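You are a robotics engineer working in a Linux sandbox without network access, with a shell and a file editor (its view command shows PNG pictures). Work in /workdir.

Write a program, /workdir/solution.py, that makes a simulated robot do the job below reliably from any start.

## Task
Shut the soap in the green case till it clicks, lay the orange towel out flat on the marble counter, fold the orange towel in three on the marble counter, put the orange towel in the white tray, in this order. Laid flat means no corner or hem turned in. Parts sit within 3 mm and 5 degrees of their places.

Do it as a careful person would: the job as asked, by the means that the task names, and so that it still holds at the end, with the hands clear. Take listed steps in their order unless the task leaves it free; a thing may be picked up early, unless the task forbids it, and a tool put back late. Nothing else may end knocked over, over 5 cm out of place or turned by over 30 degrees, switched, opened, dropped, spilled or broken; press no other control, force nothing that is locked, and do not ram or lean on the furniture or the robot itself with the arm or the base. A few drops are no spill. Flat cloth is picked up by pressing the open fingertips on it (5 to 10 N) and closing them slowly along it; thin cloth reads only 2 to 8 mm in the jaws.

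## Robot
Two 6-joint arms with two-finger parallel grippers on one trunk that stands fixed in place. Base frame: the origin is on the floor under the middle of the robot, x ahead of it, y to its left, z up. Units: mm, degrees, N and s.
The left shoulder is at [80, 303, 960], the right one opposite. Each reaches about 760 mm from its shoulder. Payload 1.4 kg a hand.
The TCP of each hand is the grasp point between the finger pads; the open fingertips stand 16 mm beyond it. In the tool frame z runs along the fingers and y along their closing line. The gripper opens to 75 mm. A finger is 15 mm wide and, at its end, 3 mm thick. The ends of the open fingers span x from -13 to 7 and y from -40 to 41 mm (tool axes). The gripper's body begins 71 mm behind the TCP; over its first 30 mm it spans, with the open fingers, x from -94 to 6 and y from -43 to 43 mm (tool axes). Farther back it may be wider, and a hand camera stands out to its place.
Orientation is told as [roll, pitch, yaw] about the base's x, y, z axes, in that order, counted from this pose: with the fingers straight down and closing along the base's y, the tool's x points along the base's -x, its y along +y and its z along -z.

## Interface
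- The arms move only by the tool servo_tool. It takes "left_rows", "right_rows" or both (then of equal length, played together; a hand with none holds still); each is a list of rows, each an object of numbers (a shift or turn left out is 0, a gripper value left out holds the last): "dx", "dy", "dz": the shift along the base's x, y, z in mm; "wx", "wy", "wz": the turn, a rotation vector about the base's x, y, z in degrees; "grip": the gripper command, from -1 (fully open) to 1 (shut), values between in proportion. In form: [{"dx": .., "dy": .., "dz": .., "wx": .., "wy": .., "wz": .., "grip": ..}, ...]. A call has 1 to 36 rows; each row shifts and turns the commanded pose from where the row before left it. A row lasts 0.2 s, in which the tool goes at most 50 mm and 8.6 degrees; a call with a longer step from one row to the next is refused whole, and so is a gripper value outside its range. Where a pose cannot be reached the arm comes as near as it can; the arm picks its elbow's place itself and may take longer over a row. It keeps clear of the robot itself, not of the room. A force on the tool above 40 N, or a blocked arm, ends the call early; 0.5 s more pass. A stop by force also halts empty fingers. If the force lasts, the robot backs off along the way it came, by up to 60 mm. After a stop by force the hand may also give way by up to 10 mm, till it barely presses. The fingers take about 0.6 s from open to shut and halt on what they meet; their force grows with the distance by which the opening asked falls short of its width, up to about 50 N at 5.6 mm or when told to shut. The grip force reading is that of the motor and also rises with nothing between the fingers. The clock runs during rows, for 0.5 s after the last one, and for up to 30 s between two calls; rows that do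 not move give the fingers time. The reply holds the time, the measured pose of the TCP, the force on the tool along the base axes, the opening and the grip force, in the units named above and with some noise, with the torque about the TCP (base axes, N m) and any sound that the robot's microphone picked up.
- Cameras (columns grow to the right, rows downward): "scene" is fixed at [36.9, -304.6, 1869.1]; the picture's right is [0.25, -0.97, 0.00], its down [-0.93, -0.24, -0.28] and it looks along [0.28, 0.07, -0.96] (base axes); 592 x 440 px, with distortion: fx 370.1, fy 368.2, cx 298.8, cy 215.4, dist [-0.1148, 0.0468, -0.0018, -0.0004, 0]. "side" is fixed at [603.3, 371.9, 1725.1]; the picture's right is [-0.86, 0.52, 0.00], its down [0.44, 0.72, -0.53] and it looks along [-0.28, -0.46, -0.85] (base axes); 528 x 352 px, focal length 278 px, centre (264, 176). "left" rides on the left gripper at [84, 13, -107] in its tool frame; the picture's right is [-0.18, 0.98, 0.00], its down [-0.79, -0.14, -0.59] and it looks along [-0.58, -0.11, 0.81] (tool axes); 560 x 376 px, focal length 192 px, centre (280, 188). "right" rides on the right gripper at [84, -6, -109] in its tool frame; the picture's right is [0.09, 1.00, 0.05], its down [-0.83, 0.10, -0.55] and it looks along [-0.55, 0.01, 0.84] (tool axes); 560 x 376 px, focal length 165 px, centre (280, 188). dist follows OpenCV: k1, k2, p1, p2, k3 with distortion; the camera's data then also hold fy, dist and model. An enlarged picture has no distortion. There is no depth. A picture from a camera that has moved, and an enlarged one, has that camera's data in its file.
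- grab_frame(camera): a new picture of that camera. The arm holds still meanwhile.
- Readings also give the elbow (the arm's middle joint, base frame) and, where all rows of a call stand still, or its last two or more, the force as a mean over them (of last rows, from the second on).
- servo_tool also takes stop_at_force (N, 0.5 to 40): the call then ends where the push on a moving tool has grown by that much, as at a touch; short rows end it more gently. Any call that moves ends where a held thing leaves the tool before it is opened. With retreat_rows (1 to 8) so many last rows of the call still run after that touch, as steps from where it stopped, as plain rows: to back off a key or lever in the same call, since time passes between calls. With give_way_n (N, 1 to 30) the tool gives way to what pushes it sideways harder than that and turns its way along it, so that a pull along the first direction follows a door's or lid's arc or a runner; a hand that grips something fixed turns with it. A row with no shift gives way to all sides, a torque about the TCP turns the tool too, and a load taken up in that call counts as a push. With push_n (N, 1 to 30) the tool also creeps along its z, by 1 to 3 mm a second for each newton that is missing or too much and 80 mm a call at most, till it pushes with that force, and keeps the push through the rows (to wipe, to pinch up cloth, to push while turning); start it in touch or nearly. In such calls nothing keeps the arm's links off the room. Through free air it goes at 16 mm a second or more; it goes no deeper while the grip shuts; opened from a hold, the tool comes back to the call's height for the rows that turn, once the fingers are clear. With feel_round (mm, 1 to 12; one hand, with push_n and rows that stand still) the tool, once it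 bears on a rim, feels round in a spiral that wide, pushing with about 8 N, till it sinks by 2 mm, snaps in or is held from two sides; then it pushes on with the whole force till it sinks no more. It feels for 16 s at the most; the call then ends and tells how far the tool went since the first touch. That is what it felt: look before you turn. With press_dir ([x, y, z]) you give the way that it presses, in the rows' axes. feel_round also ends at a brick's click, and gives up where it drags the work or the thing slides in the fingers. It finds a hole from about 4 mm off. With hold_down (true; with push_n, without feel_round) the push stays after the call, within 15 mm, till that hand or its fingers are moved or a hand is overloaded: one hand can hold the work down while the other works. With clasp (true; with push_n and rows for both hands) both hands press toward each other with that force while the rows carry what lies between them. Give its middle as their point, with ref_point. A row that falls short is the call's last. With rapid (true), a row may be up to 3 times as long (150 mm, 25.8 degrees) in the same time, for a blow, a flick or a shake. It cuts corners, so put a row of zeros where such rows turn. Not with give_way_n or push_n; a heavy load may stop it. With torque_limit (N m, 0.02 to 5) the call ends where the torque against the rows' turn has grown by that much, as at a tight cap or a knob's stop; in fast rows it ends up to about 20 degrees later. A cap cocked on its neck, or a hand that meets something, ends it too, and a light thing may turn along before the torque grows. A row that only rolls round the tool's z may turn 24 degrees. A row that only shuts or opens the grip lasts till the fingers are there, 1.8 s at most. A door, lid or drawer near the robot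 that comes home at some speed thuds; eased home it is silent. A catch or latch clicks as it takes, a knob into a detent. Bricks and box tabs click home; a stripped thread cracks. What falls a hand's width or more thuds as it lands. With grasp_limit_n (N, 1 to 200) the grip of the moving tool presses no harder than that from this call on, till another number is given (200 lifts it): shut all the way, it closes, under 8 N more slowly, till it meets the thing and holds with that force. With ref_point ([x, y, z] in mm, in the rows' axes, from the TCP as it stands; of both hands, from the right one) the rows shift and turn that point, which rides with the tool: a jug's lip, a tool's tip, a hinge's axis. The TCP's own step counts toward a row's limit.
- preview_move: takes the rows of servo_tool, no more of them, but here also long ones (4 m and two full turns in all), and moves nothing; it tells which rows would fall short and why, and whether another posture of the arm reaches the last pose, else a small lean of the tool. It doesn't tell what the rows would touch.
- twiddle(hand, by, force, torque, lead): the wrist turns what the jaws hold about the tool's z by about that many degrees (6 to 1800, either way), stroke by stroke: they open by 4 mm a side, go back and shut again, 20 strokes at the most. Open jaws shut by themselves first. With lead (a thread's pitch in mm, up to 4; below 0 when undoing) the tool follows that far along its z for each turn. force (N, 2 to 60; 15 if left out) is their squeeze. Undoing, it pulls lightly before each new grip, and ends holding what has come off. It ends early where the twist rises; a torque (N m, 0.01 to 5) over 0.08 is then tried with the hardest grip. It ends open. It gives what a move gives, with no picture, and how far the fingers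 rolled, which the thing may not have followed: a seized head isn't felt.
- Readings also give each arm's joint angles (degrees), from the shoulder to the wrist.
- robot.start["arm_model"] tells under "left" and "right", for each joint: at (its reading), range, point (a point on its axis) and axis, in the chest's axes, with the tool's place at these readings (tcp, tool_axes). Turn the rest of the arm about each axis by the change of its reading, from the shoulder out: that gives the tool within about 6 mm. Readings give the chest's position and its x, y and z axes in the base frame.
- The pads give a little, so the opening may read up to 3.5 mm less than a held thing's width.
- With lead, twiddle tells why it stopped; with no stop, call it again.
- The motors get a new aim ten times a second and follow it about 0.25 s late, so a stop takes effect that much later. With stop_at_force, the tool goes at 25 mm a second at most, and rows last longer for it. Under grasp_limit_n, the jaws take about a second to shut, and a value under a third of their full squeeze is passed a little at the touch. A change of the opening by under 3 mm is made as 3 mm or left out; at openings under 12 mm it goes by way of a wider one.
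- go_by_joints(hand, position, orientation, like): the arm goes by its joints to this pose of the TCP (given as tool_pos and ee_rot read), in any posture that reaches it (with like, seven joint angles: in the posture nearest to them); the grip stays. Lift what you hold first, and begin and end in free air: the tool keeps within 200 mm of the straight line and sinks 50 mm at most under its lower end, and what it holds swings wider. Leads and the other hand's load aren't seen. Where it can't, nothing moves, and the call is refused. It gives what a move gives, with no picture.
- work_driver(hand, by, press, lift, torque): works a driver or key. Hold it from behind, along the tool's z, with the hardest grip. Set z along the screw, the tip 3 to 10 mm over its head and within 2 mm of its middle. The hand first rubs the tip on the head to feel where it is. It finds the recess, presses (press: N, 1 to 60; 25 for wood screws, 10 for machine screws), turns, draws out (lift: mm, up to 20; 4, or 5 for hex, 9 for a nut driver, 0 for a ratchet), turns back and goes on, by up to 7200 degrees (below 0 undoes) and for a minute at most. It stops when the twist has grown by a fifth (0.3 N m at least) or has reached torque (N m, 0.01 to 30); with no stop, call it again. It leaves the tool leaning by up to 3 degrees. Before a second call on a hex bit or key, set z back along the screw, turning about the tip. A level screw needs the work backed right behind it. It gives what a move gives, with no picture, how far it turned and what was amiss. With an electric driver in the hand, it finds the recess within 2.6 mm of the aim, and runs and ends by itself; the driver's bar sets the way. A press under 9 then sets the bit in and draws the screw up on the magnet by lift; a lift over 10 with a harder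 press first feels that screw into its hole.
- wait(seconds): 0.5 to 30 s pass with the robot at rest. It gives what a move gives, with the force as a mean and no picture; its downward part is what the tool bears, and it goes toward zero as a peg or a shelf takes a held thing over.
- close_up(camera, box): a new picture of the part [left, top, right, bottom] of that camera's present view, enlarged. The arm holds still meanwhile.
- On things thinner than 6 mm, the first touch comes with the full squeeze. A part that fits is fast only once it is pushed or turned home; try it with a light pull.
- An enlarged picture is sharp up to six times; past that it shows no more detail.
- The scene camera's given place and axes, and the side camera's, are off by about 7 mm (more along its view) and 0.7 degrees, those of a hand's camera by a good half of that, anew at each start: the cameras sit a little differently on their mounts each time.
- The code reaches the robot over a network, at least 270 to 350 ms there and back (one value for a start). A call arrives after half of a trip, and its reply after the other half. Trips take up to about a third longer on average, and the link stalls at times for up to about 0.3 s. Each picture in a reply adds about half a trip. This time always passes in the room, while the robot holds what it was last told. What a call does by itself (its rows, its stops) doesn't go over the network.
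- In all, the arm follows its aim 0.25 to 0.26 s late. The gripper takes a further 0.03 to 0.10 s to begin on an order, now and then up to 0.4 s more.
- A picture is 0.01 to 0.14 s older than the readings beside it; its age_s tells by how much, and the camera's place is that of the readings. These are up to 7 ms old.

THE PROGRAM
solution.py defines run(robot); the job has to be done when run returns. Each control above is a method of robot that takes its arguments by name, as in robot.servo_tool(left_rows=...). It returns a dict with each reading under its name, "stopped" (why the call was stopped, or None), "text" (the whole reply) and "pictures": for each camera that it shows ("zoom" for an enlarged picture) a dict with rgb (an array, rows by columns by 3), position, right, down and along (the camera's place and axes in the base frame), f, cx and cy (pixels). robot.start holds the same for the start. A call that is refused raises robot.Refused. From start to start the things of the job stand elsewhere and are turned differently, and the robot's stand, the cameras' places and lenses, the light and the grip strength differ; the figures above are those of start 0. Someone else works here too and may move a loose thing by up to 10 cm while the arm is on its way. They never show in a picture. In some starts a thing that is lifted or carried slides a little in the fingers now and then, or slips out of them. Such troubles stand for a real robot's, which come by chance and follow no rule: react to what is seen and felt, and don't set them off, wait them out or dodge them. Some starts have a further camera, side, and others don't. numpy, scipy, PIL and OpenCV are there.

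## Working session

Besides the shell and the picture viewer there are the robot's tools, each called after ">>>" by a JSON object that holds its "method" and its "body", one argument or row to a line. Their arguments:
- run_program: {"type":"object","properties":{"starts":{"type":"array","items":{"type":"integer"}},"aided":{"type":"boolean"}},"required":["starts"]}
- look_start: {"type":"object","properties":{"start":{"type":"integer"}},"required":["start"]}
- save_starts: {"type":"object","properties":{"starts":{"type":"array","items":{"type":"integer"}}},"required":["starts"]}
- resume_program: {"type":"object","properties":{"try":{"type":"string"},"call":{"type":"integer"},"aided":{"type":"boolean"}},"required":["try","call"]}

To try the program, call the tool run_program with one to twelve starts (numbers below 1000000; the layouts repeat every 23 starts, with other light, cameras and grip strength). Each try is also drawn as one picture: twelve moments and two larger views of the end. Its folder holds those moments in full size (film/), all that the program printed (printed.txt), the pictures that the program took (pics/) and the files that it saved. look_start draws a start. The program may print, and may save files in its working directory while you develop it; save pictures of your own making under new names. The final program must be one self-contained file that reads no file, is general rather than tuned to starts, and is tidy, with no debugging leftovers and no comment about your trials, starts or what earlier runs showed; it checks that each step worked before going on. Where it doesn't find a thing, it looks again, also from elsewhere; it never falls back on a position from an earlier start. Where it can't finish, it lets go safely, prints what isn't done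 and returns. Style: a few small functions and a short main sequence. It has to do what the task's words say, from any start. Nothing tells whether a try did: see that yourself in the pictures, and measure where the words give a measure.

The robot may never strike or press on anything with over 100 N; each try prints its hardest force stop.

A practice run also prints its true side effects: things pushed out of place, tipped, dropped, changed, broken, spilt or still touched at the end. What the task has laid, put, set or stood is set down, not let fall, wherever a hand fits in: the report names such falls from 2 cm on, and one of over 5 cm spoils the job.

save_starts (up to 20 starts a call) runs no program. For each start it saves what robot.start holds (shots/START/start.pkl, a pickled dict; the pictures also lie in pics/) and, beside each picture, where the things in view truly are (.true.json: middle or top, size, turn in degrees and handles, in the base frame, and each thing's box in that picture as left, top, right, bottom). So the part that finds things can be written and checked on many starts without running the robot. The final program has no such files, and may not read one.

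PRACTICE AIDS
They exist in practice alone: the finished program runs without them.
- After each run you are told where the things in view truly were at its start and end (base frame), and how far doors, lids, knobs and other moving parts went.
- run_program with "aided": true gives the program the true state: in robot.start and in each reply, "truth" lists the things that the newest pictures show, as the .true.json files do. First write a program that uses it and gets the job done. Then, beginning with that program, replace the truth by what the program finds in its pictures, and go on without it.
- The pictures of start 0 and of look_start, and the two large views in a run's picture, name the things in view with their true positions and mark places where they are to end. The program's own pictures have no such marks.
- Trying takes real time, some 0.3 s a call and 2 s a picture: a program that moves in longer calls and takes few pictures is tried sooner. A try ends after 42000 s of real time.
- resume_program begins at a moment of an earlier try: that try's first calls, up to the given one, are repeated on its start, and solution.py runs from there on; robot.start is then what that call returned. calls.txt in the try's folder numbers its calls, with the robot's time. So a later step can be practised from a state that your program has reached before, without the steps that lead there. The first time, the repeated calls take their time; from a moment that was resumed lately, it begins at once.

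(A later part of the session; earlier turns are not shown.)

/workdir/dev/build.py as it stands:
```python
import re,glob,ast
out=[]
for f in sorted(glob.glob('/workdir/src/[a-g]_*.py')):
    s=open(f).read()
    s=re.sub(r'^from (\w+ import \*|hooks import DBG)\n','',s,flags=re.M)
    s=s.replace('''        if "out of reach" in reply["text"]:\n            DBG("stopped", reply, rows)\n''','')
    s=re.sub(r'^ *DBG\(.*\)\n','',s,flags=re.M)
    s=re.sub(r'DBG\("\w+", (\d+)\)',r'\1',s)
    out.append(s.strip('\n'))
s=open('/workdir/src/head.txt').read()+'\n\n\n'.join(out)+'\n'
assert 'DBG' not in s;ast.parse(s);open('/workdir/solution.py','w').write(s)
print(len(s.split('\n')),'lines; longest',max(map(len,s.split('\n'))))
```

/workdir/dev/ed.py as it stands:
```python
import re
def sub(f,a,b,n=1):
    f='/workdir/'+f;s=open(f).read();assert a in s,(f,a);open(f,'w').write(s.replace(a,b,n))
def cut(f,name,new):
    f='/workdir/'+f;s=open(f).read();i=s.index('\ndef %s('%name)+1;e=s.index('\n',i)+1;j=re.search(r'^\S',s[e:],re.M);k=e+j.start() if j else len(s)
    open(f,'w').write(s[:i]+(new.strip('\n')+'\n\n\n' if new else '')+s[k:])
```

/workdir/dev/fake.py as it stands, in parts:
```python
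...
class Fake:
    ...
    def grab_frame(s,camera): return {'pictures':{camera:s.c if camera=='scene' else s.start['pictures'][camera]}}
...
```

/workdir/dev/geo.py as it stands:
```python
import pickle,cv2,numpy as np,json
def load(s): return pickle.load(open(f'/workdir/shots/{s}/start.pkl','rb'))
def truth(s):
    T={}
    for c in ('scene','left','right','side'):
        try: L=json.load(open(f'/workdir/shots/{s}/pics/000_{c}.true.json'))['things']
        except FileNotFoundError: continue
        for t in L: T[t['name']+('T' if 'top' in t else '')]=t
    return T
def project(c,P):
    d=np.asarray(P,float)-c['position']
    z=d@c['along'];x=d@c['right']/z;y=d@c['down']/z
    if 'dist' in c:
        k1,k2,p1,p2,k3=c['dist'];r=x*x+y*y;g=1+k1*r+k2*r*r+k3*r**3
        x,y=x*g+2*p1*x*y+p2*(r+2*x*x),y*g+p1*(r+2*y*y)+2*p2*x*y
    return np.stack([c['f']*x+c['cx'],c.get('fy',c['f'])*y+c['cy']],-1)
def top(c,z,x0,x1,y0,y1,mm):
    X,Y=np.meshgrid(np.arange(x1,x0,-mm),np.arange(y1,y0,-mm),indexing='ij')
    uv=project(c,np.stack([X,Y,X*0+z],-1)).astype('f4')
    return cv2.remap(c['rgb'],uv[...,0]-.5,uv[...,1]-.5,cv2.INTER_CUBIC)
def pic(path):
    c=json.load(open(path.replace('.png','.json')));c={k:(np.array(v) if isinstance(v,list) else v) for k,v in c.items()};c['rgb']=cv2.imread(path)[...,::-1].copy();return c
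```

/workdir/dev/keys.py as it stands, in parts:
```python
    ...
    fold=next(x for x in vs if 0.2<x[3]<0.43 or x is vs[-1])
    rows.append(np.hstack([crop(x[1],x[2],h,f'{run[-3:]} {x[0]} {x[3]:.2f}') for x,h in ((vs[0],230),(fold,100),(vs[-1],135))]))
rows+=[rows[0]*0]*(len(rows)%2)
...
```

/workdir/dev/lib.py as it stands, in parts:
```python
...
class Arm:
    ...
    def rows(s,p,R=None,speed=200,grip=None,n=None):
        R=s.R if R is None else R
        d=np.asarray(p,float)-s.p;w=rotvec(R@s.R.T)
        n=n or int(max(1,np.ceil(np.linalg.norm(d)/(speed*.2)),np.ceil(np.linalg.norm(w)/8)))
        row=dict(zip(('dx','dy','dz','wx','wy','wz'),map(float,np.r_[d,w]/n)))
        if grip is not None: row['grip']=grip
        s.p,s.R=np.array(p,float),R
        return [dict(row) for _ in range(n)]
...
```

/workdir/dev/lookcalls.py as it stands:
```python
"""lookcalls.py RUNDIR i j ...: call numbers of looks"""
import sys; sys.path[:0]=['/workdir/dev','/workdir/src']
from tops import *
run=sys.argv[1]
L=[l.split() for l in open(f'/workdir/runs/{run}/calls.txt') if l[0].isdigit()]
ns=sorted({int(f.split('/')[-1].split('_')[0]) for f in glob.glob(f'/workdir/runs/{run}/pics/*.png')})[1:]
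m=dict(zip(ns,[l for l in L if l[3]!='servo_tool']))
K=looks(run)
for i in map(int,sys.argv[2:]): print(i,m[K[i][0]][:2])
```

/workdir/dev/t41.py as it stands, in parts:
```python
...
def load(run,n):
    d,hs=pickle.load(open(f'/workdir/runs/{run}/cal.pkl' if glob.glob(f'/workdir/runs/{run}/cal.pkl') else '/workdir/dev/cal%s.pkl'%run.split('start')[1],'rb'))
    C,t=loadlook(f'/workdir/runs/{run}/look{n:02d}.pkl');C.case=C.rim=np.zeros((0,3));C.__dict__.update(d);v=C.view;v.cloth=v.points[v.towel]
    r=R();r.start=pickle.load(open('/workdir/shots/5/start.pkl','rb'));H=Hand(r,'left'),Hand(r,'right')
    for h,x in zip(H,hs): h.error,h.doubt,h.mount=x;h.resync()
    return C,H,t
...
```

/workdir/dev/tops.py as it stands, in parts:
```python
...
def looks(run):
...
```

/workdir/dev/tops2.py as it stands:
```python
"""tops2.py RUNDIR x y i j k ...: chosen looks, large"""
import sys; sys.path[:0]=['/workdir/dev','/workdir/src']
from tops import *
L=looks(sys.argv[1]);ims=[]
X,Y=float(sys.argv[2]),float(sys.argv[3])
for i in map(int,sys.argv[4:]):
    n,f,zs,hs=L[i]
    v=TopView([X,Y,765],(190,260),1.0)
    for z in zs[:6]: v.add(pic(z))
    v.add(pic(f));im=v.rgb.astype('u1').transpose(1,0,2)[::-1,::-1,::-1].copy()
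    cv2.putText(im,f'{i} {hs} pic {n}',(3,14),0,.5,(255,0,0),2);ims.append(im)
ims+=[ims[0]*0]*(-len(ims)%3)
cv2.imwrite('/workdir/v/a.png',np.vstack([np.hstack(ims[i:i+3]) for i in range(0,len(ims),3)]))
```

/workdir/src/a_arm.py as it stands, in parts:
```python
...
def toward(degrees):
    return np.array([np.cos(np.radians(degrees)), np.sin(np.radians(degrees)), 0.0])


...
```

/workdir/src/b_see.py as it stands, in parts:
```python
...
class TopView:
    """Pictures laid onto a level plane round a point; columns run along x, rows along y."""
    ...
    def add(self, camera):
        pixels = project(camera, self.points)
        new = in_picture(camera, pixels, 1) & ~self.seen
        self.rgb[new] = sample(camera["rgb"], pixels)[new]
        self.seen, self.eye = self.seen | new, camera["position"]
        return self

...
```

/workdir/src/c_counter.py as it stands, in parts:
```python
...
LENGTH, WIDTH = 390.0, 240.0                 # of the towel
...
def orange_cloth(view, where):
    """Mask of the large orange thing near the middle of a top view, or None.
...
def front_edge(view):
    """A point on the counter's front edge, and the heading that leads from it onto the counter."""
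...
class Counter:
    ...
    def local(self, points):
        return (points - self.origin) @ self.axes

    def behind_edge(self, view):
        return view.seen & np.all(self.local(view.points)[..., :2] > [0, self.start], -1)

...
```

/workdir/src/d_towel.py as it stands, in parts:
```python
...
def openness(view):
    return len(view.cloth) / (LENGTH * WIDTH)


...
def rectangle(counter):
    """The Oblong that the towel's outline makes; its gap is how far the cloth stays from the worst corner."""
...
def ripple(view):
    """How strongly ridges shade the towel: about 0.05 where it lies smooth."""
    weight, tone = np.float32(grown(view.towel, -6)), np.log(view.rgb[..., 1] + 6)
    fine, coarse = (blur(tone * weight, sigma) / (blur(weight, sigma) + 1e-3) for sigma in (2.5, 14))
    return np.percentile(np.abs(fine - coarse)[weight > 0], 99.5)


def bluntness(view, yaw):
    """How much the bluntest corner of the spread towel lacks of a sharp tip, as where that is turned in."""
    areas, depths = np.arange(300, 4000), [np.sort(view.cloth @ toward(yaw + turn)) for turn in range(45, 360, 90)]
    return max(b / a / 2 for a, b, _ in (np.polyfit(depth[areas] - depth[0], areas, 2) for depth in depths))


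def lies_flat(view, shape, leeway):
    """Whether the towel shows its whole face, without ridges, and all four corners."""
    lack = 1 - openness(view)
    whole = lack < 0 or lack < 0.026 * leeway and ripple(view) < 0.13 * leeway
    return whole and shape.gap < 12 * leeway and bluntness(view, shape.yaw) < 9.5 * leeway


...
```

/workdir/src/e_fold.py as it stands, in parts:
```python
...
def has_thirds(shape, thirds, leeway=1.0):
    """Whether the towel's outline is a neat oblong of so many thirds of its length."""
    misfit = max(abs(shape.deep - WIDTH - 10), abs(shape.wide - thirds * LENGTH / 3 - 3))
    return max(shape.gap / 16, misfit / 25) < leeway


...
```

View /workdir/v/a.png

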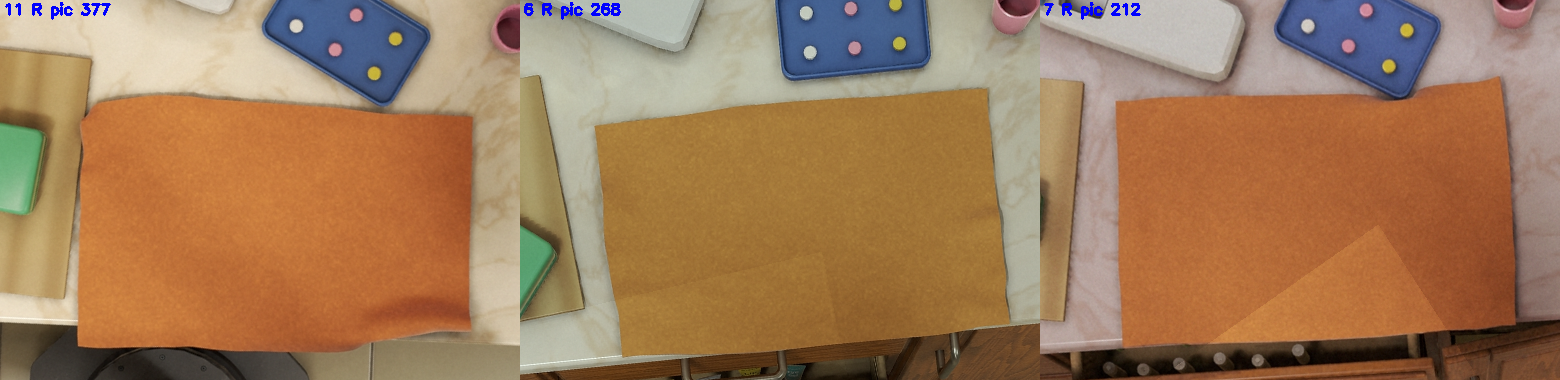

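```bash
cd /workdir/dev && python tops2.py 111_start172 350 -180 8 9 10 11 12 13 && python -c "
import cv2
im=cv2.imread('/workdir/v/a.png');cv2.imwrite('/workdir/v/a.png',cv2.resize(im,None,fx=.8,fy=.8,interpolation=cv2.INTER_AREA))"; python lookcalls.py 111_start172 10 11 12
```

```text
10 ['325', '655.0']
11 ['340', '679.6']
12 ['357', '710.7']
```

View /workdir/v/a.png

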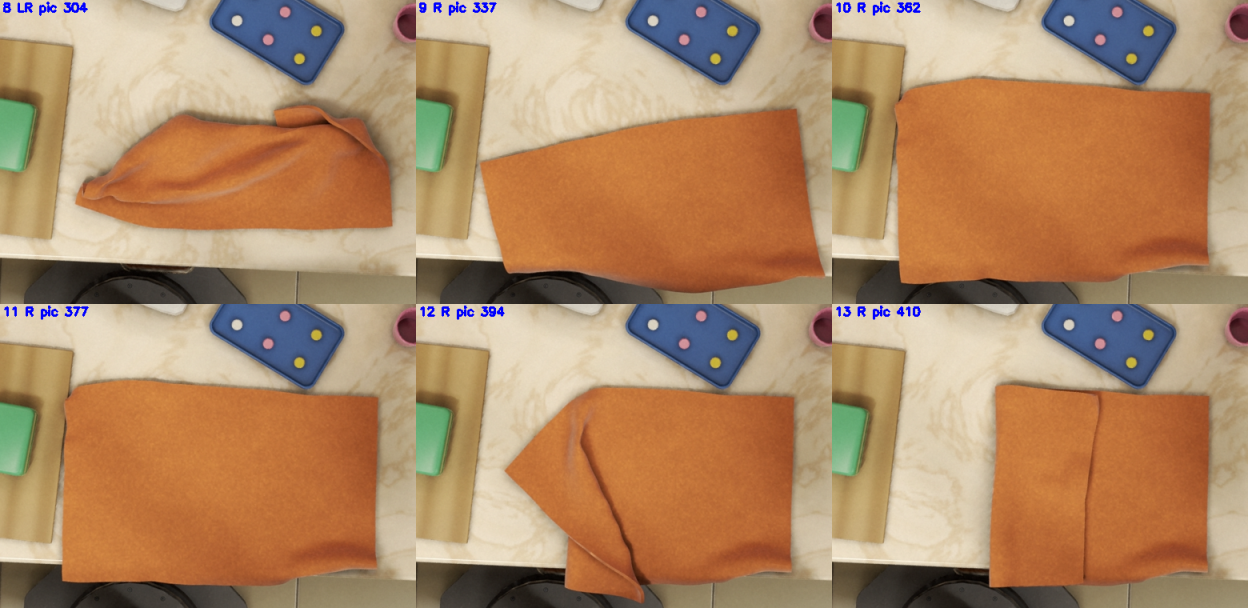

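```bash
cd /workdir && cat > solution.py <<'EOF'
def run(robot):
    print([t for t in robot.grab_frame(camera='scene')['truth'] if t['name']=='orange towel'])
EOF
```

```text
(no output)
```

>>> {"method": "resume_program", "body": {
  "try": "111_start172",
  "call": 340,
  "aided": true
}}

```text
start 172: the program ran to its end; ended at 681 s after 1 calls; force stops 0; side effects: none; picture: runs/113_start172/film.png
truly, at the start (base frame, mm): green soap case middle [370.0, 134.0, 789.0], turned -100.0 degrees; small soap cake middle [291.0, 73.0, 791.0], turned -21.0 degrees; soap case lid middle [484.0, 92.0, 790.0], turned 112.0 degrees; orange towel middle [355.0, -433.0, 793.0], its own corners [[333.0, -338.0, 777.0], [433.0, -447.0, 776.0], [507.0, -483.0, 781.0], [218.0, -488.0, 779.0]], 35% lying open; marble counter top [395.0, 137.0, 774.0], turned -93.0 degrees; white tray top [432.0, 288.0, 778.0], turned -1.0 degrees; tablet counting tray middle [520.0, -236.0, 779.0], turned -122.0 degrees; white tray middle [432.0, 288.0, 786.0], turned -1.0 degrees; medicine cup middle [518.0, -399.0, 794.0], turned -3.0 degrees; wednesday lid middle [644.0, -244.0, 797.0], turned to -0.0 degrees (shut 0.0, open 115.0); tuesday lid middle [645.0, -216.0, 797.0], turned to -0.0 degrees (shut 0.0, open 115.0); thursday lid middle [643.0, -272.0, 797.0], turned to -0.0 degrees (shut 0.0, open 115.0); monday lid middle [646.0, -188.0, 797.0], turned to -0.0 degrees (shut 0.0, open 115.0); soap board middle [382.0, 84.0, 777.0], turned -7.0 degrees; medicine cup middle [588.0, -402.0, 794.0], turned -3.0 degrees; friday lid middle [641.0, -300.0, 797.0], turned to -0.0 degrees (shut 0.0, open 115.0)
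truly, at the end (base frame, mm): green soap case middle [386.0, 92.0, 789.0], turned -101.0 degrees; small soap cake middle [387.0, 92.0, 795.0], turned -101.0 degrees; soap case lid middle [386.0, 92.0, 802.0], turned 79.0 degrees; orange towel middle [327.0, -164.0, 778.0], its own corners [[211.0, 29.0, 775.0], [235.0, -357.0, 777.0], [437.0, -361.0, 777.0], [432.0, 18.0, 777.0]], 94% lying open; marble counter top [395.0, 137.0, 774.0], turned -93.0 degrees; white tray top [432.0, 288.0, 778.0], turned -1.0 degrees; grey face flannel middle [351.0, -646.0, 779.0], its own corners [[452.0, -690.0, 777.0], [451.0, -688.0, 783.0], [253.0, -689.0, 783.0], [253.0, -693.0, 777.0]], 55% lying open
truly, parts that move: wednesday lid turns from 0 (shut) to 115 (open) degrees: -0 at the start, -0 to -0 on the way, -0 at the end; tuesday lid turns from 0 (shut) to 115 (open) degrees: -0 at the start, -0 to -0 on the way, -0 at the end; thursday lid turns from 0 (shut) to 115 (open) degrees: -0 at the start, -0 to -0 on the way, -0 at the end; monday lid turns from 0 (shut) to 115 (open) degrees: -0 at the start, -0 to -0 on the way, -0 at the end; friday lid turns from 0 (shut) to 115 (open) degrees: -0 at the start, -0 to -0 on the way, -0 at the end; top hearing drawer slides from 0 (shut) to 380 (open) mm: 0 at the start, 0 to 0 on the way, 0 at the end; sunday lid turns from 0 (shut) to 115 (open) degrees: -0 at the start, -0 to -0 on the way, -0 at the end; crusher lever turns from 0 (shut) to 80 (open) degrees: 80 at the start, 80 to 80 on the way, 80 at the end
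[{'name': 'orange towel', 'centre': [327.0, -164.0, 778.0], 'corners': [[447.0, 13.0, 778.0], [211.0, 29.0, 775.0], [228.0, -356.0, 791.0], [437.0, -361.0, 777.0]], 'top_z': 804.0, 'own_corners': [[211.0, 29.0, 775.0], [235.0, -357.0, 777.0], [437.0, -361.0, 777.0], [432.0, 18.0, 777.0]], 'lies_open': 0.94}]
```

```bash
cd /workdir && cp build_113.py solution.py && cd dev && grep -l "bluntness" t*.py | tail -3; cat $(grep -l "bluntness" t*.py | tail -1) | head -40; ls ../runs/*/look*.pkl | wc -l
```

```text
1133
```

```bash
cd /workdir/dev && sed -n '/^class TopView/,/^def survey/p' ../src/b_see.py | head -50; grep -l "look\*.pkl\|look.*pkl" t*.py | tail -2
```

```text
class TopView:
    """Pictures laid onto a level plane round a point; columns run along x, rows along y."""

    def __init__(self, middle, half, step):
        self.origin, self.step = np.asarray(middle, float) - np.r_[np.broadcast_to(half, 2), 0], step
        columns, rows = (2 * np.broadcast_to(half, 2) / step).astype(int)
        self.points = self.place(np.stack(np.meshgrid(np.arange(columns), np.arange(rows)), -1))
        self.rgb = np.zeros((rows, columns, 3), np.float32)
        self.seen = np.zeros((rows, columns), bool)

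    def add(self, camera):
        pixels = project(camera, self.points)
        new = in_picture(camera, pixels, 1) & ~self.seen
        self.rgb[new] = sample(camera["rgb"], pixels)[new]
        self.seen, self.eye = self.seen | new, camera["position"]
        return self

    def place(self, pixels):
        pixels = np.asarray(pixels, float)
        return self.origin + self.step * np.concatenate([pixels, 0 * pixels[..., :1]], -1)

    def lowered(self, place, level):
        """Where a point at this level lies that shows at this place in the view."""
        ray = np.r_[place[:2], self.origin[2]] - self.eye
        return self.eye + ray * (level - self.eye[2]) / ray[2]

    def pixel(self, points):
        return (np.asarray(points)[..., :2] - self.origin[:2]) / self.step

    def under_towel(self, close):
        """Where in this view the towel of a closer view lies, with a margin."""
        return grown(sample(np.uint8(close.towel), close.pixel(self.points)) > 0, 4)


def survey(robot, middle, half, step=1.0):
t97.py
t98.py
```

```bash
cd /workdir/dev && cat > t113.py <<'EOF'
"""near-flat looks with truth -> flat.pkl"""
from fake import *
import pickle,multiprocessing as mp
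class Cn(Counter):
    def __init__(s,o,yaw): s.origin,s.yaw,s.axes,s.start=np.array(o,float),yaw,rot(UP*yaw),-np.inf
def mk(f):
    rgb,o,co,cy,t=pickle.load(open(f,'rb'))
    C=Cn(co,cy);h=np.array(rgb.shape[1::-1])/2;v=TopView(o+np.r_[h,0],h,1.0);v.rgb=rgb.astype('f4');v.seen=rgb.any(-1)
    v.towel=orange_cloth(v,C.behind_edge(v));v.cloth=v.points[v.towel];C.view=v
    return C,t
def one(f):
    try:
        t=pickle.load(open(f,'rb'))[-1]
        if not t or t['lies_open']<.88: return
        C,t=mk(f);v=C.view;s=rectangle(C)
        oc=np.array(t['own_corners']);L=np.sort(np.linalg.norm((oc-np.roll(oc,1,0))[:,:2],axis=1))
        loc=(v.cloth-s.middle)@rot(UP*s.yaw)
        W=[np.sum(np.abs(loc[:,1]-y)<10)/20 for y in np.linspace(-1,1,7)*(s.wide/2-25)]
        return dict(f=f[14:],op=t['lies_open'],top=t['top_z']-oc[:,2].min(),short=L[0],long=L[2],share=openness(v),rip=ripple(v),gap=s.gap,blunt=bluntness(v,s.yaw),wide=s.wide,deep=s.deep,W=min(W)*390/s.wide,ok=lies_flat(v,s,1.08),near=C.local(v.cloth)[:,0].min())
    except Exception as e: return
if __name__=='__main__':
    D=list(filter(None,mp.Pool(4).map(one,sorted(glob.glob('/workdir/runs/*/look*.pkl')))))
    pickle.dump(D,open('flat.pkl','wb'));print(len(D),sum(d['ok'] for d in D))
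    for d in sorted(D,key=lambda d:d['W']):
        if d['ok']: print('%(f).12s op%(op).2f top%(top).0f s%(short).0f l%(long).0f | %(share).3f r%(rip).2f g%(gap).0f b%(blunt).0f %(wide).0f W%(W).0f n%(near).0f'%d)
EOF
timeout 550 python t113.py | awk 'NR<=26 || NR%6==0'
```

```text
174 93
085_start135 op0.93 top33 s205 l382 | 0.983 r0.11 g7 b5 381 W212 n-14
059_start124 op0.95 top21 s217 l384 | 0.981 r0.12 g4 b1 390 W221 n-9
059_start123 op0.96 top23 s222 l381 | 0.996 r0.07 g10 b3 388 W226 n-21
094_start146 op0.98 top34 s233 l392 | 1.014 r0.04 g8 b3 389 W228 n-21
094_start148 op0.97 top33 s235 l391 | 0.985 r0.11 g7 b4 385 W228 n-20
088_start139 op0.98 top20 s243 l388 | 1.011 r0.06 g7 b3 391 W229 n-20
094_start154 op0.96 top17 s214 l381 | 0.973 r0.07 g9 b2 376 W229 n3
094_start149 op0.97 top23 s231 l391 | 1.024 r0.07 g4 b2 396 W230 n-21
029_start13/ op0.97 top38 s235 l374 | 0.986 r0.04 g9 b6 377 W230 n-21
082_start127 op0.98 top15 s227 l392 | 1.024 r0.07 g10 b3 391 W230 n-19
059_start124 op0.98 top12 s229 l387 | 1.017 r0.09 g5 b5 391 W231 n-5
094_start152 op0.96 top16 s245 l385 | 1.027 r0.03 g4 b7 393 W231 n-12
054_start14/ op0.96 top14 s222 l381 | 0.993 r0.11 g8 b7 386 W232 n-2
059_start116 op0.96 top9 s237 l372 | 0.990 r0.12 g4 b5 385 W232 n-20
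084_start127 op0.99 top12 s232 l390 | 1.028 r0.11 g7 b3 393 W233 n-8
053_start3/l op0.98 top6 s233 l385 | 1.001 r0.06 g4 b1 391 W233 n13
088_start139 op0.98 top17 s244 l385 | 1.013 r0.06 g7 b3 388 W234 n-20
059_start121 op0.97 top16 s228 l386 | 0.999 r0.10 g4 b4 386 W235 n12
059_start115 op0.97 top7 s235 l384 | 1.016 r0.04 g6 b4 393 W235 n-14
088_start141 op0.98 top10 s235 l387 | 1.039 r0.08 g9 b4 396 W235 n-14
059_start115 op0.97 top8 s232 l381 | 1.008 r0.05 g5 b2 389 W235 n-1
094_start153 op0.98 top13 s230 l380 | 1.027 r0.05 g9 b3 391 W235 n-5
094_start152 op0.96 top25 s238 l387 | 1.012 r0.03 g7 b4 391 W235 n-21
094_start149 op0.99 top11 s241 l391 | 1.036 r0.05 g4 b2 398 W235 n-21
088_start138 op0.98 top11 s232 l391 | 1.041 r0.07 g9 b-0 394 W235 n-4
094_start153 op0.99 top9 s236 l387 | 1.038 r0.05 g7 b3 398 W236 n-7
026_start13/ op0.96 top24 s234 l382 | 0.990 r0.12 g5 b6 387 W238 n-17
088_start138 op1.00 top6 s234 l388 | 1.058 r0.05 g8 b2 396 W239 n-13
094_start148 op0.99 top18 s241 l395 | 1.012 r0.12 g5 b5 388 W239 n-17
094_start148 op0.97 top7 s232 l382 | 0.977 r0.11 g9 b1 378 W240 n-17
094_start151 op0.98 top20 s244 l386 | 1.014 r0.04 g3 b5 388 W241 n-21
085_start132 op0.98 top14 s243 l379 | 1.035 r0.05 g5 b5 392 W242 n-20
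094_start150 op1.00 top4 s240 l388 | 1.020 r0.04 g7 b2 389 W242 n-3
059_start121 op1.00 top8 s239 l392 | 1.014 r0.04 g3 b6 388 W242 n-9
094_start148 op0.96 top14 s236 l373 | 0.974 r0.12 g9 b6 375 W243 n-21
094_start146 op0.97 top10 s237 l387 | 1.023 r0.04 g6 b1 385 W245 n-13
```

```bash
cd /workdir/dev && cat > flats.py <<'EOF'
"""flats.py RUNDIR...: the last accepted flat look, the folded and the final look of unaided runs -> v/a.png"""
from t113 import *
from tops import looks
def view(C,o):
    n,f,zs,hs=o
    r=TopView([500,0,765],(420,1000),3).add(pic(f));m=orange_cloth(r,C.behind_edge(r))
    if m is None: return
    v=TopView(r.points[m].mean(0),(220,300),1.0)
    for z in zs[:6]: v.add(pic(z))
    if v.seen.mean()<.8: return
    v.towel=orange_cloth(v,C.behind_edge(v))
    if v.towel is None: return
    v.cloth=v.points[v.towel];C.view=v;return v
def crop(v,half,text):
    c=np.argwhere(v.towel).mean(0)
    im=cv2.getRectSubPix(v.rgb.astype('u1'),(340,2*half),(float(c[1]),float(c[0]))).transpose(1,0,2)[::-1,::-1,::-1].copy()
    cv2.putText(im,text,(3,18),0,.6,(255,0,0),2); return im
def one(run):
    L=looks(run);f0=sorted(glob.glob(f'/workdir/runs/{run}/pics/00[2-4]_scene.png'))[0]
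    C=Cn(*front_edge(TopView([500,0,765],(420,1000),3).add(pic(f0))));vs=[]
    for i in range(len(L)-1,1,-1):
        v=view(C,L[i])
        if not v: continue
        s=rectangle(C);vs.append((i,v,s))
        if openness(v)>.93 and len(vs)>3: break
    loc=(v.cloth-s.middle)@rot(UP*s.yaw);W=[np.sum(np.abs(loc[:,1]-y)<10)/20 for y in np.linspace(-1,1,7)*(s.wide/2-25)]
    txt='%s %d %.3f r%.2f g%.0f b%.0f %.0f W%.0f n%.0f'%(run[-3:],i,openness(v),ripple(v),s.gap,bluntness(v,s.yaw),s.wide,min(W)*390/s.wide,C.local(v.cloth)[:,0].min())
    vs=vs[::-1];fold=next((x for x in vs if has_thirds(x[2],1)),vs[-1])
    return txt,np.hstack([crop(x[1],h,f'{run[-3:]} {x[0]}') for x,h in((vs[0],230),(fold,100),(vs[-1],135))])
if __name__=='__main__':
    R=mp.Pool(4).map(one,sys.argv[1:]);print(*[r[0] for r in R],sep='\n');rows=[r[1] for r in R]
    rows+=[rows[0]*0]*(len(rows)%2)
    im=np.vstack([np.hstack(rows[i:i+2]) for i in range(0,len(rows),2)])
    cv2.imwrite('/workdir/v/a.png',cv2.resize(im,None,fx=.72,fy=.72,interpolation=cv2.INTER_AREA))
EOF
time python flats.py $(cd ../runs; ls -d 095_* 102_start16[6-9] 102_start170 111_start17[2-6])
```

```text
155 9 1.015 r0.03 g4 b6 389 W239 n-18
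156 7 1.034 r0.03 g8 b2 393 W241 n-9
157 13 1.046 r0.06 g6 b4 395 W240 n-11
158 7 1.059 r0.07 g4 b3 396 W244 n-12
159 38 0.984 r0.10 g10 b5 386 W231 n14
160 19 1.025 r0.04 g4 b5 393 W236 n-21
166 12 1.026 r0.06 g4 b3 390 W236 n3
167 28 1.007 r0.03 g4 b3 385 W241 n-6
168 10 1.005 r0.04 g4 b4 385 W242 n-7
169 10 1.044 r0.04 g6 b4 397 W237 n-11
170 12 1.059 r0.06 g5 b3 397 W238 n-12
172 11 1.001 r0.14 g13 b10 386 W218 n-21
173 6 1.015 r0.05 g7 b2 389 W234 n-4
174 7 1.028 r0.07 g6 b5 394 W239 n-13
175 13 1.045 r0.04 g5 b3 392 W243 n-16
176 20 1.005 r0.04 g7 b5 387 W239 n5
real	0m15.009s
user	0m27.454s
sys	0m1.517s
```

```bash
cd /workdir/dev && python - <<'EOF'
from ed import *
import os
os.chdir('/workdir')
sub('src/d_towel.py', '''def lies_flat(view, shape, leeway):
    """Whether the towel shows its whole face, without ridges, and all four corners."""
    lack = 1 - openness(view)
    whole = lack < 0 or lack < 0.026 * leeway and ripple(view) < 0.13 * leeway
    return whole and shape.gap < 12 * leeway and bluntness(view, shape.yaw) < 9.5 * leeway
''', '''def narrowing(view, shape):
    """How much the spread towel lacks of its width at its narrowest, as where a hem is curled under."""
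    sides = (view.cloth - shape.middle) @ toward(shape.yaw + 90)
    widths = [np.sum(np.abs(sides - side) < 10) / 20 for side in np.linspace(-1, 1, 7) * (shape.wide / 2 - 25)]
    return WIDTH - min(widths) * LENGTH / shape.wide


def lies_flat(view, shape, leeway):
    """Whether the towel shows its whole face, without ridges, and all its hems and corners."""
    lack = 1 - openness(view)
    whole = lack < 0 or lack < 0.026 * leeway and ripple(view) < 0.13 * leeway
    return whole and max(shape.gap / 12, bluntness(view, shape.yaw) / 9.5, narrowing(view, shape) / 15) < leeway
''')
EOF
timeout 500 python t113.py | head -4; cd /workdir && python dev/build.py && cp solution.py build_114.py
```

```text
174 91
059_start123 op0.96 top23 s222 l381 | 0.996 r0.07 g10 b3 388 W226 n-21
094_start146 op0.98 top34 s233 l392 | 1.014 r0.04 g8 b3 389 W228 n-21
094_start148 op0.97 top33 s235 l391 | 0.985 r0.11 g7 b4 385 W228 n-20
1780 lines; longest 120
```

>>> {"method": "run_program", "body": {
  "starts": [171,172,177,178,179,180]
}}

```text
start 171: the program ran to its end; ended at 1083 s after 531 calls; force stops 0; side effects: none; picture: runs/114_start171/film.png
truly, at the start (base frame, mm): green soap case middle [316.0, 538.0, 785.0], turned 24.0 degrees; small soap cake middle [242.0, 503.0, 787.0], turned 130.0 degrees; soap case lid middle [419.0, 570.0, 786.0], turned -162.0 degrees; orange towel middle [363.0, 24.0, 789.0], its own corners [[331.0, 117.0, 773.0], [440.0, 19.0, 773.0], [519.0, -5.0, 777.0], [242.0, -48.0, 775.0]], 34% lying open; marble counter top [321.0, 595.0, 770.0], turned -83.0 degrees; white tray top [317.0, 771.0, 774.0], turned 7.0 degrees; soap board middle [336.0, 564.0, 773.0], turned 4.0 degrees; grey face flannel middle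 [402.0, -185.0, 776.0], its own corners [[509.0, -212.0, 773.0], [508.0, -211.0, 779.0], [313.0, -243.0, 779.0], [313.0, -247.0, 773.0]], 55% lying open; medicine cup middle [528.0, 86.0, 790.0], turned 7.0 degrees; white tray middle [317.0, 771.0, 783.0], turned 7.0 degrees; water thermometer middle [549.0, -92.0, 777.0], turned -83.0 degrees; crusher lever middle [535.0, 543.0, 914.0], turned to 80.0 degrees (shut 0.0, open 80.0); medicine cup middle [598.0, 94.0, 790.0], turned 7.0 degrees; tablet counting tray middle [498.0, 247.0, 775.0], turned -136.0 degrees; saline bottle cap middle [663.0, -39.0, 864.0], turned -83.0 degrees; saline bottle middle [663.0, -39.0, 819.0], turned -83.0 degrees
truly, at the end (base frame, mm): green soap case middle [322.0, 526.0, 785.0], turned 25.0 degrees; small soap cake middle [321.0, 527.0, 792.0], turned 25.0 degrees; soap case lid middle [322.0, 526.0, 798.0], turned -155.0 degrees; orange towel middle [336.0, 764.0, 785.0], its own corners [[433.0, 839.0, 801.0], [454.0, 742.0, 786.0], [250.0, 677.0, 787.0], [206.0, 773.0, 797.0]], 33% lying open; marble counter top [321.0, 595.0, 770.0], turned -83.0 degrees; white tray top [317.0, 771.0, 774.0], turned 7.0 degrees; soap board middle [336.0, 564.0, 773.0], turned 4.0 degrees; white tray middle [317.0, 771.0, 783.0], turned 7.0 degrees; crusher lever middle [535.0, 543.0, 914.0], turned to 80.0 degrees (shut 0.0, open 80.0)
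truly, parts that move: crusher lever turns from 0 (shut) to 80 (open) degrees: 80 at the start, 80 to 80 on the way, 80 at the end; top hearing drawer slides from 0 (shut) to 380 (open) mm: 0 at the start, 0 to 0 on the way, 0 at the end; sunday lid turns from 0 (shut) to 115 (open) degrees: -0 at the start, -0 to -0 on the way, -0 at the end; monday lid turns from 0 (shut) to 115 (open) degrees: -0 at the start, -0 to -0 on the way, -0 at the end; tuesday lid turns from 0 (shut) to 115 (open) degrees: -0 at the start, -0 to -0 on the way, -0 at the end; wednesday lid turns from 0 (shut) to 115 (open) degrees: -0 at the start, -0 to -0 on the way, -0 at the end; thursday lid turns from 0 (shut) to 115 (open) degrees: -0 at the start, -0 to -0 on the way, -0 at the end; friday lid turns from 0 (shut) to 115 (open) degrees: -0 at the start, -0 to -0 on the way, -0 at the end
Done: shutting the soap in its case
Done: laying the towel flat, folding it and putting it in the tray

start 172: the program ran to its end; ended at 1122 s after 559 calls; force stops 0; side effects: none; picture: runs/114_start172/film.png
truly, at the start (base frame, mm): green soap case middle [370.0, 134.0, 789.0], turned -100.0 degrees; small soap cake middle [291.0, 73.0, 791.0], turned -21.0 degrees; soap case lid middle [484.0, 92.0, 790.0], turned 112.0 degrees; orange towel middle [355.0, -433.0, 793.0], its own corners [[333.0, -338.0, 777.0], [433.0, -447.0, 776.0], [507.0, -483.0, 781.0], [218.0, -488.0, 779.0]], 35% lying open; marble counter top [395.0, 137.0, 774.0], turned -93.0 degrees; white tray top [432.0, 288.0, 778.0], turned -1.0 degrees; tablet counting tray middle [520.0, -236.0, 779.0], turned -122.0 degrees; white tray middle [432.0, 288.0, 786.0], turned -1.0 degrees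; medicine cup middle [518.0, -399.0, 794.0], turned -3.0 degrees; wednesday lid middle [644.0, -244.0, 797.0], turned to -0.0 degrees (shut 0.0, open 115.0); tuesday lid middle [645.0, -216.0, 797.0], turned to -0.0 degrees (shut 0.0, open 115.0); thursday lid middle [643.0, -272.0, 797.0], turned to -0.0 degrees (shut 0.0, open 115.0); monday lid middle [646.0, -188.0, 797.0], turned to -0.0 degrees (shut 0.0, open 115.0); soap board middle [382.0, 84.0, 777.0], turned -7.0 degrees; medicine cup middle [588.0, -402.0, 794.0], turned -3.0 degrees; friday lid middle [641.0, -300.0, 797.0], turned to -0.0 degrees (shut 0.0, open 115.0)
truly, at the end (base frame, mm): green soap case middle [387.0, 85.0, 789.0], turned -99.0 degrees; small soap cake middle [386.0, 84.0, 795.0], turned -99.0 degrees; soap case lid middle [387.0, 85.0, 802.0], turned 81.0 degrees; orange towel middle [430.0, 268.0, 789.0], its own corners [[314.0, 327.0, 786.0], [340.0, 231.0, 786.0], [561.0, 215.0, 785.0], [522.0, 328.0, 798.0]], 35% lying open; marble counter top [395.0, 137.0, 774.0], turned -93.0 degrees; white tray top [432.0, 288.0, 778.0], turned -1.0 degrees; grey face flannel middle [351.0, -646.0, 779.0], its own corners [[452.0, -690.0, 777.0], [451.0, -688.0, 783.0], [253.0, -689.0, 783.0], [253.0, -693.0, 777.0]], 55% lying open
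truly, parts that move: wednesday lid turns from 0 (shut) to 115 (open) degrees: -0 at the start, -0 to -0 on the way, -0 at the end; tuesday lid turns from 0 (shut) to 115 (open) degrees: -0 at the start, -0 to -0 on the way, -0 at the end; thursday lid turns from 0 (shut) to 115 (open) degrees: -0 at the start, -0 to -0 on the way, -0 at the end; monday lid turns from 0 (shut) to 115 (open) degrees: -0 at the start, -0 to -0 on the way, -0 at the end; friday lid turns from 0 (shut) to 115 (open) degrees: -0 at the start, -0 to -0 on the way, -0 at the end; top hearing drawer slides from 0 (shut) to 380 (open) mm: 0 at the start, 0 to 0 on the way, 0 at the end; sunday lid turns from 0 (shut) to 115 (open) degrees: -0 at the start, -0 to -0 on the way, -0 at the end; crusher lever turns from 0 (shut) to 80 (open) degrees: 80 at the start, 80 to 80 on the way, 80 at the end
Done: shutting the soap in its case
Done: laying the towel flat, folding it and putting it in the tray

start 177: the program ran to its end; ended at 645 s after 325 calls; force stops 0; side effects: none; picture: runs/114_start177/film.png
truly, at the start (base frame, mm): green soap case middle [416.0, 106.0, 788.0], turned -8.0 degrees; small soap cake middle [348.0, 92.0, 790.0], turned -1.0 degrees; soap case lid middle [565.0, 91.0, 788.0], turned -161.0 degrees; orange towel middle [466.0, -481.0, 792.0], its own corners [[435.0, -391.0, 776.0], [545.0, -487.0, 776.0], [614.0, -505.0, 802.0], [344.0, -542.0, 777.0]], 32% lying open; marble counter top [437.0, 116.0, 773.0], turned -87.0 degrees; white tray top [448.0, 293.0, 777.0], turned 4.0 degrees; white tray middle [448.0, 293.0, 786.0], turned 4.0 degrees; tablet counting tray middle [595.0, -247.0, 778.0], turned -90.0 degrees;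 blue face flannel middle [592.0, 513.0, 779.0], its own corners [[566.0, 423.0, 776.0], [567.0, 425.0, 782.0], [546.0, 591.0, 782.0], [543.0, 590.0, 776.0]], 56% lying open; medicine cup middle [608.0, -406.0, 793.0], turned 3.0 degrees; soap board middle [437.0, 106.0, 776.0], turned 3.0 degrees; comb middle [649.0, 328.0, 776.0], turned -81.0 degrees; top tablet drawer middle [407.0, 330.0, 591.0], slid to 52.6 (shut 0.0, open 380.0); tuesday lid middle [718.0, -213.0, 797.0], turned to -0.0 degrees (shut 0.0, open 115.0); monday lid middle [716.0, -185.0, 797.0], turned to -0.0 degrees (shut 0.0, open 115.0); wednesday lid middle [719.0, -241.0, 797.0], turned to -0.0 degrees (shut 0.0, open 115.0)
truly, at the end (base frame, mm): green soap case middle [416.0, 98.0, 788.0], turned -8.0 degrees; small soap cake middle [415.0, 99.0, 795.0], turned 170.0 degrees; soap case lid middle [416.0, 98.0, 801.0], turned 172.0 degrees; orange towel middle [456.0, 276.0, 787.0], its own corners [[334.0, 214.0, 786.0], [336.0, 333.0, 795.0], [581.0, 344.0, 804.0], [580.0, 239.0, 792.0]], 36% lying open; marble counter top [437.0, 116.0, 773.0], turned -87.0 degrees; white tray top [448.0, 293.0, 777.0], turned 4.0 degrees; grey face flannel middle [463.0, -668.0, 779.0], its own corners [[568.0, -702.0, 776.0], [567.0, -701.0, 782.0], [370.0, -720.0, 782.0], [370.0, -723.0, 776.0]], 55% lying open
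truly, parts that move: top tablet drawer slides from 0 (shut) to 380 (open) mm: 52.6 at the start, 52.6 to 52.6 on the way, 52.6 at the end; tuesday lid turns from 0 (shut) to 115 (open) degrees: -0 at the start, -0 to -0 on the way, -0 at the end; monday lid turns from 0 (shut) to 115 (open) degrees: -0 at the start, -0 to -0 on the way, -0 at the end; wednesday lid turns from 0 (shut) to 115 (open) degrees: -0 at the start, -0 to -0 on the way, -0 at the end; top hearing drawer slides from 0 (shut) to 380 (open) mm: 0 at the start, 0 to 0 on the way, 0 at the end; crusher lever turns from 0 (shut) to 80 (open) degrees: 80 at the start, 80 to 80 on the way, 80 at the end; sunday lid turns from 0 (shut) to 115 (open) degrees: -0 at the start, -0 to -0 on the way, -0 at the end; thursday lid turns from 0 (shut) to 115 (open) degrees: -0 at the start, -0 to -0 on the way, -0 at the end
Done: shutting the soap in its case
Done: laying the towel flat, folding it and putting it in the tray

start 178: the program ran to its end; ended at 709 s after 374 calls; force stops 0; side effects: none; picture: runs/114_start178/film.png
truly, at the start (base frame, mm): green soap case middle [515.0, 77.0, 775.0], turned -1.0 degrees; small soap cake middle [447.0, 12.0, 777.0], turned 0.0 degrees; soap case lid middle [603.0, -9.0, 776.0], turned 54.0 degrees; orange towel middle [579.0, -529.0, 779.0], its own corners [[554.0, -432.0, 763.0], [659.0, -539.0, 763.0], [731.0, -570.0, 775.0], [447.0, -592.0, 764.0]], 35% lying open; marble counter top [536.0, 74.0, 760.0], turned -86.0 degrees; white tray top [542.0, 243.0, 764.0], turned 3.0 degrees; white tray middle [542.0, 243.0, 773.0], turned 3.0 degrees
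truly, at the end (base frame, mm): green soap case middle [520.0, 71.0, 775.0], turned 0.0 degrees; small soap cake middle [520.0, 73.0, 782.0], turned -179.0 degrees; soap case lid middle [520.0, 71.0, 788.0], turned 0.0 degrees; orange towel middle [534.0, 231.0, 774.0], its own corners [[662.0, 179.0, 773.0], [634.0, 292.0, 790.0], [417.0, 275.0, 787.0], [416.0, 183.0, 773.0]], 37% lying open; marble counter top [536.0, 74.0, 760.0], turned -86.0 degrees; white tray top [542.0, 243.0, 764.0], turned 3.0 degrees
truly, parts that move: top hearing drawer slides from 0 (shut) to 380 (open) mm: 0 at the start, 0 to 0 on the way, 0 at the end; crusher lever turns from 0 (shut) to 80 (open) degrees: 80 at the start, 80 to 80 on the way, 80 at the end; sunday lid turns from 0 (shut) to 115 (open) degrees: -0 at the start, -0 to -0 on the way, -0 at the end; monday lid turns from 0 (shut) to 115 (open) degrees: -0 at the start, -0 to -0 on the way, -0 at the end; tuesday lid turns from 0 (shut) to 115 (open) degrees: -0 at the start, -0 to -0 on the way, -0 at the end; wednesday lid turns from 0 (shut) to 115 (open) degrees: -0 at the start, -0 to -0 on the way, -0 at the end; thursday lid turns from 0 (shut) to 115 (open) degrees: -0 at the start, -0 to -0 on the way, -0 at the end; top tablet drawer slides from 0 (shut) to 380 (open) mm: 0 at the start, 0 to 0 on the way, 0 at the end
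Done: shutting the soap in its case
Done: laying the towel flat, folding it and putting it in the tray

start 179: the program ran to its end; ended at 821 s after 443 calls; force stops 0; side effects: none; picture: runs/114_start179/film.png
truly, at the start (base frame, mm): green soap case middle [521.0, 322.0, 782.0], turned 84.0 degrees; small soap cake middle [381.0, 281.0, 784.0], turned 155.0 degrees; soap case lid middle [626.0, 287.0, 783.0], turned -12.0 degrees; orange towel middle [440.0, -269.0, 786.0], its own corners [[419.0, -175.0, 770.0], [519.0, -284.0, 769.0], [592.0, -320.0, 774.0], [312.0, -310.0, 771.0]], 33% lying open; marble counter top [508.0, 326.0, 767.0], turned -93.0 degrees; white tray top [546.0, 488.0, 771.0], turned -7.0 degrees; tablet counting tray middle [624.0, -42.0, 772.0], turned -98.0 degrees; white tray middle [546.0, 488.0, 779.0], turned -7.0 degrees; soap board middle [507.0, 303.0, 770.0], turned -14.0 degrees; medicine cup middle [625.0, -211.0, 787.0], turned -3.0 degrees; rechargeable battery middle [350.0, 66.0, 565.0], turned 150.0 degrees
truly, at the end (base frame, mm): green soap case middle [463.0, 295.0, 782.0], turned 88.0 degrees; small soap cake middle [460.0, 295.0, 788.0], turned 87.0 degrees; soap case lid middle [463.0, 295.0, 795.0], turned -92.0 degrees; orange towel middle [553.0, 491.0, 780.0], its own corners [[675.0, 426.0, 781.0], [667.0, 537.0, 798.0], [448.0, 560.0, 795.0], [429.0, 452.0, 780.0]], 35% lying open; marble counter top [508.0, 326.0, 767.0], turned -93.0 degrees; white tray top [546.0, 488.0, 771.0], turned -7.0 degrees; grey face flannel middle [455.0, -457.0, 772.0], its own corners [[556.0, -501.0, 770.0], [555.0, -500.0, 775.0], [357.0, -499.0, 775.0], [357.0, -502.0, 770.0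]], 55% lying open
truly, parts that move: top hearing drawer slides from 0 (shut) to 380 (open) mm: 73.4 at the start, 73.4 to 73.4 on the way, 73.4 at the end; crusher lever turns from 0 (shut) to 80 (open) degrees: 80 at the start, 80 to 80 on the way, 80 at the end; tuesday lid turns from 0 (shut) to 115 (open) degrees: -0 at the start, -0 to -0 on the way, -0 at the end; monday lid turns from 0 (shut) to 115 (open) degrees: -0 at the start, -0 to -0 on the way, -0 at the end; wednesday lid turns from 0 (shut) to 115 (open) degrees: -0 at the start, -0 to -0 on the way, -0 at the end; sunday lid turns from 0 (shut) to 115 (open) degrees: -0 at the start, -0 to -0 on the way, -0 at the end; top tablet drawer slides from 0 (shut) to 380 (open) mm: 0 at the start, 0 to 0 on the way, 0 at the end; main top cupboard door turns from 0 (shut) to 100 (open) degrees: 0 at the start, 0 to 0 on the way, 0 at the end
Done: shutting the soap in its case
Done: laying the towel flat, folding it and putting it in the tray

start 180: the program ran to its end; ended at 3453 s after 1420 calls; force stops 2, the hardest at 64 N; side effects: dose cup tipped; saline tipped; dose cup was pushed out of place; saline was pushed out of place; thermometer was pushed out of place; picture: runs/114_start180/film.png
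truly, at the start (base frame, mm): green soap case middle [440.0, -281.0, 777.0], turned -108.0 degrees; small soap cake middle [490.0, -198.0, 781.0], turned -74.0 degrees; soap case lid middle [610.0, -363.0, 780.0], turned 173.0 degrees; orange towel middle [169.0, -709.0, 783.0], its own corners [[217.0, -621.0, 767.0], [220.0, -771.0, 767.0], [256.0, -845.0, 771.0], [30.0, -659.0, 768.0]], 35% lying open; marble counter top [561.0, -262.0, 764.0], turned -130.0 degrees; white tray top [701.0, -144.0, 768.0], turned -40.0 degrees; soap board middle [559.0, -275.0, 767.0], turned -46.0 degrees; tablet counting tray middle [440.0, -644.0, 769.0], turned -112.0 degrees; crusher lever middle [674.0, -464.0, 908.0], turned to 80.0 degrees (shut 0.0, open 80.0); medicine cup middle [334.0, -763.0, 784.0], turned -40.0 degrees
truly, at the end (base frame, mm): green soap case middle [512.0, -237.0, 779.0], turned -89.0 degrees; small soap cake middle [509.0, -241.0, 786.0], turned -89.0 degrees; soap case lid middle [512.0, -237.0, 792.0], turned -89.0 degrees; orange towel middle [240.0, -614.0, 779.0], its own corners [[214.0, -591.0, 794.0], [200.0, -679.0, 767.0], [363.0, -702.0, 769.0], [167.0, -638.0, 778.0]], 35% lying open; marble counter top [561.0, -262.0, 764.0], turned -130.0 degrees; white tray top [701.0, -144.0, 768.0], turned -40.0 degrees; saline bottle cap middle [193.0, -858.0, 784.0], turned -32.0 degrees; tablet middle [404.0, -679.0, 771.0], turned -22.0 degrees; tablet middle [421.0, -637.0, 771.0], turned -22.0 degrees; grey face flannel middle [50.0, -858.0, 770.0], its own corners [[103.0, -954.0, 767.0], [103.0, -952.0, 773.0], [-53.0, -833.0, 773.0], [-56.0, -835.0, 767.0]], 56% lying open; tablet counting tray middle [440.0, -644.0, 769.0],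 turned -112.0 degrees; saline bottle middle [169.0, -896.0, 784.0], turned -32.0 degrees; tablet middle [442.0, -694.0, 771.0], turned -22.0 degrees; tablet middle [458.0, -652.0, 771.0], turned -22.0 degrees; medicine cup middle [408.0, -771.0, 785.0], turned 10.0 degrees; tablet middle [475.0, -610.0, 771.0], turned -22.0 degrees
truly, parts that move: crusher lever turns from 0 (shut) to 80 (open) degrees: 80 at the start, 80 to 80 on the way, 80 at the end; top hearing drawer slides from 0 (shut) to 380 (open) mm: 0 at the start, 0 to 0 on the way, 0 at the end; wednesday lid turns from 0 (shut) to 115 (open) degrees: -0 at the start, -0 to -0 on the way, -0 at the end; thursday lid turns from 0 (shut) to 115 (open) degrees: -0 at the start, -0 to -0 on the way, -0 at the end; tuesday lid turns from 0 (shut) to 115 (open) degrees: -0 at the start, -0 to -0 on the way, -0 at the end; friday lid turns from 0 (shut) to 115 (open) degrees: -0 at the start, -0 to -0 on the way, -0 at the end; monday lid turns from 0 (shut) to 115 (open) degrees: -0 at the start, -0 to -0 on the way, -0 at the end; sunday lid turns from 0 (shut) to 115 (open) degrees: -0 at the start, -0 to -0 on the way, -0 at the end
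Done: shutting the soap in its case
Stopped: the towel does not lie flat. Not done: laying the towel flat, folding it and putting it in the tray.
```

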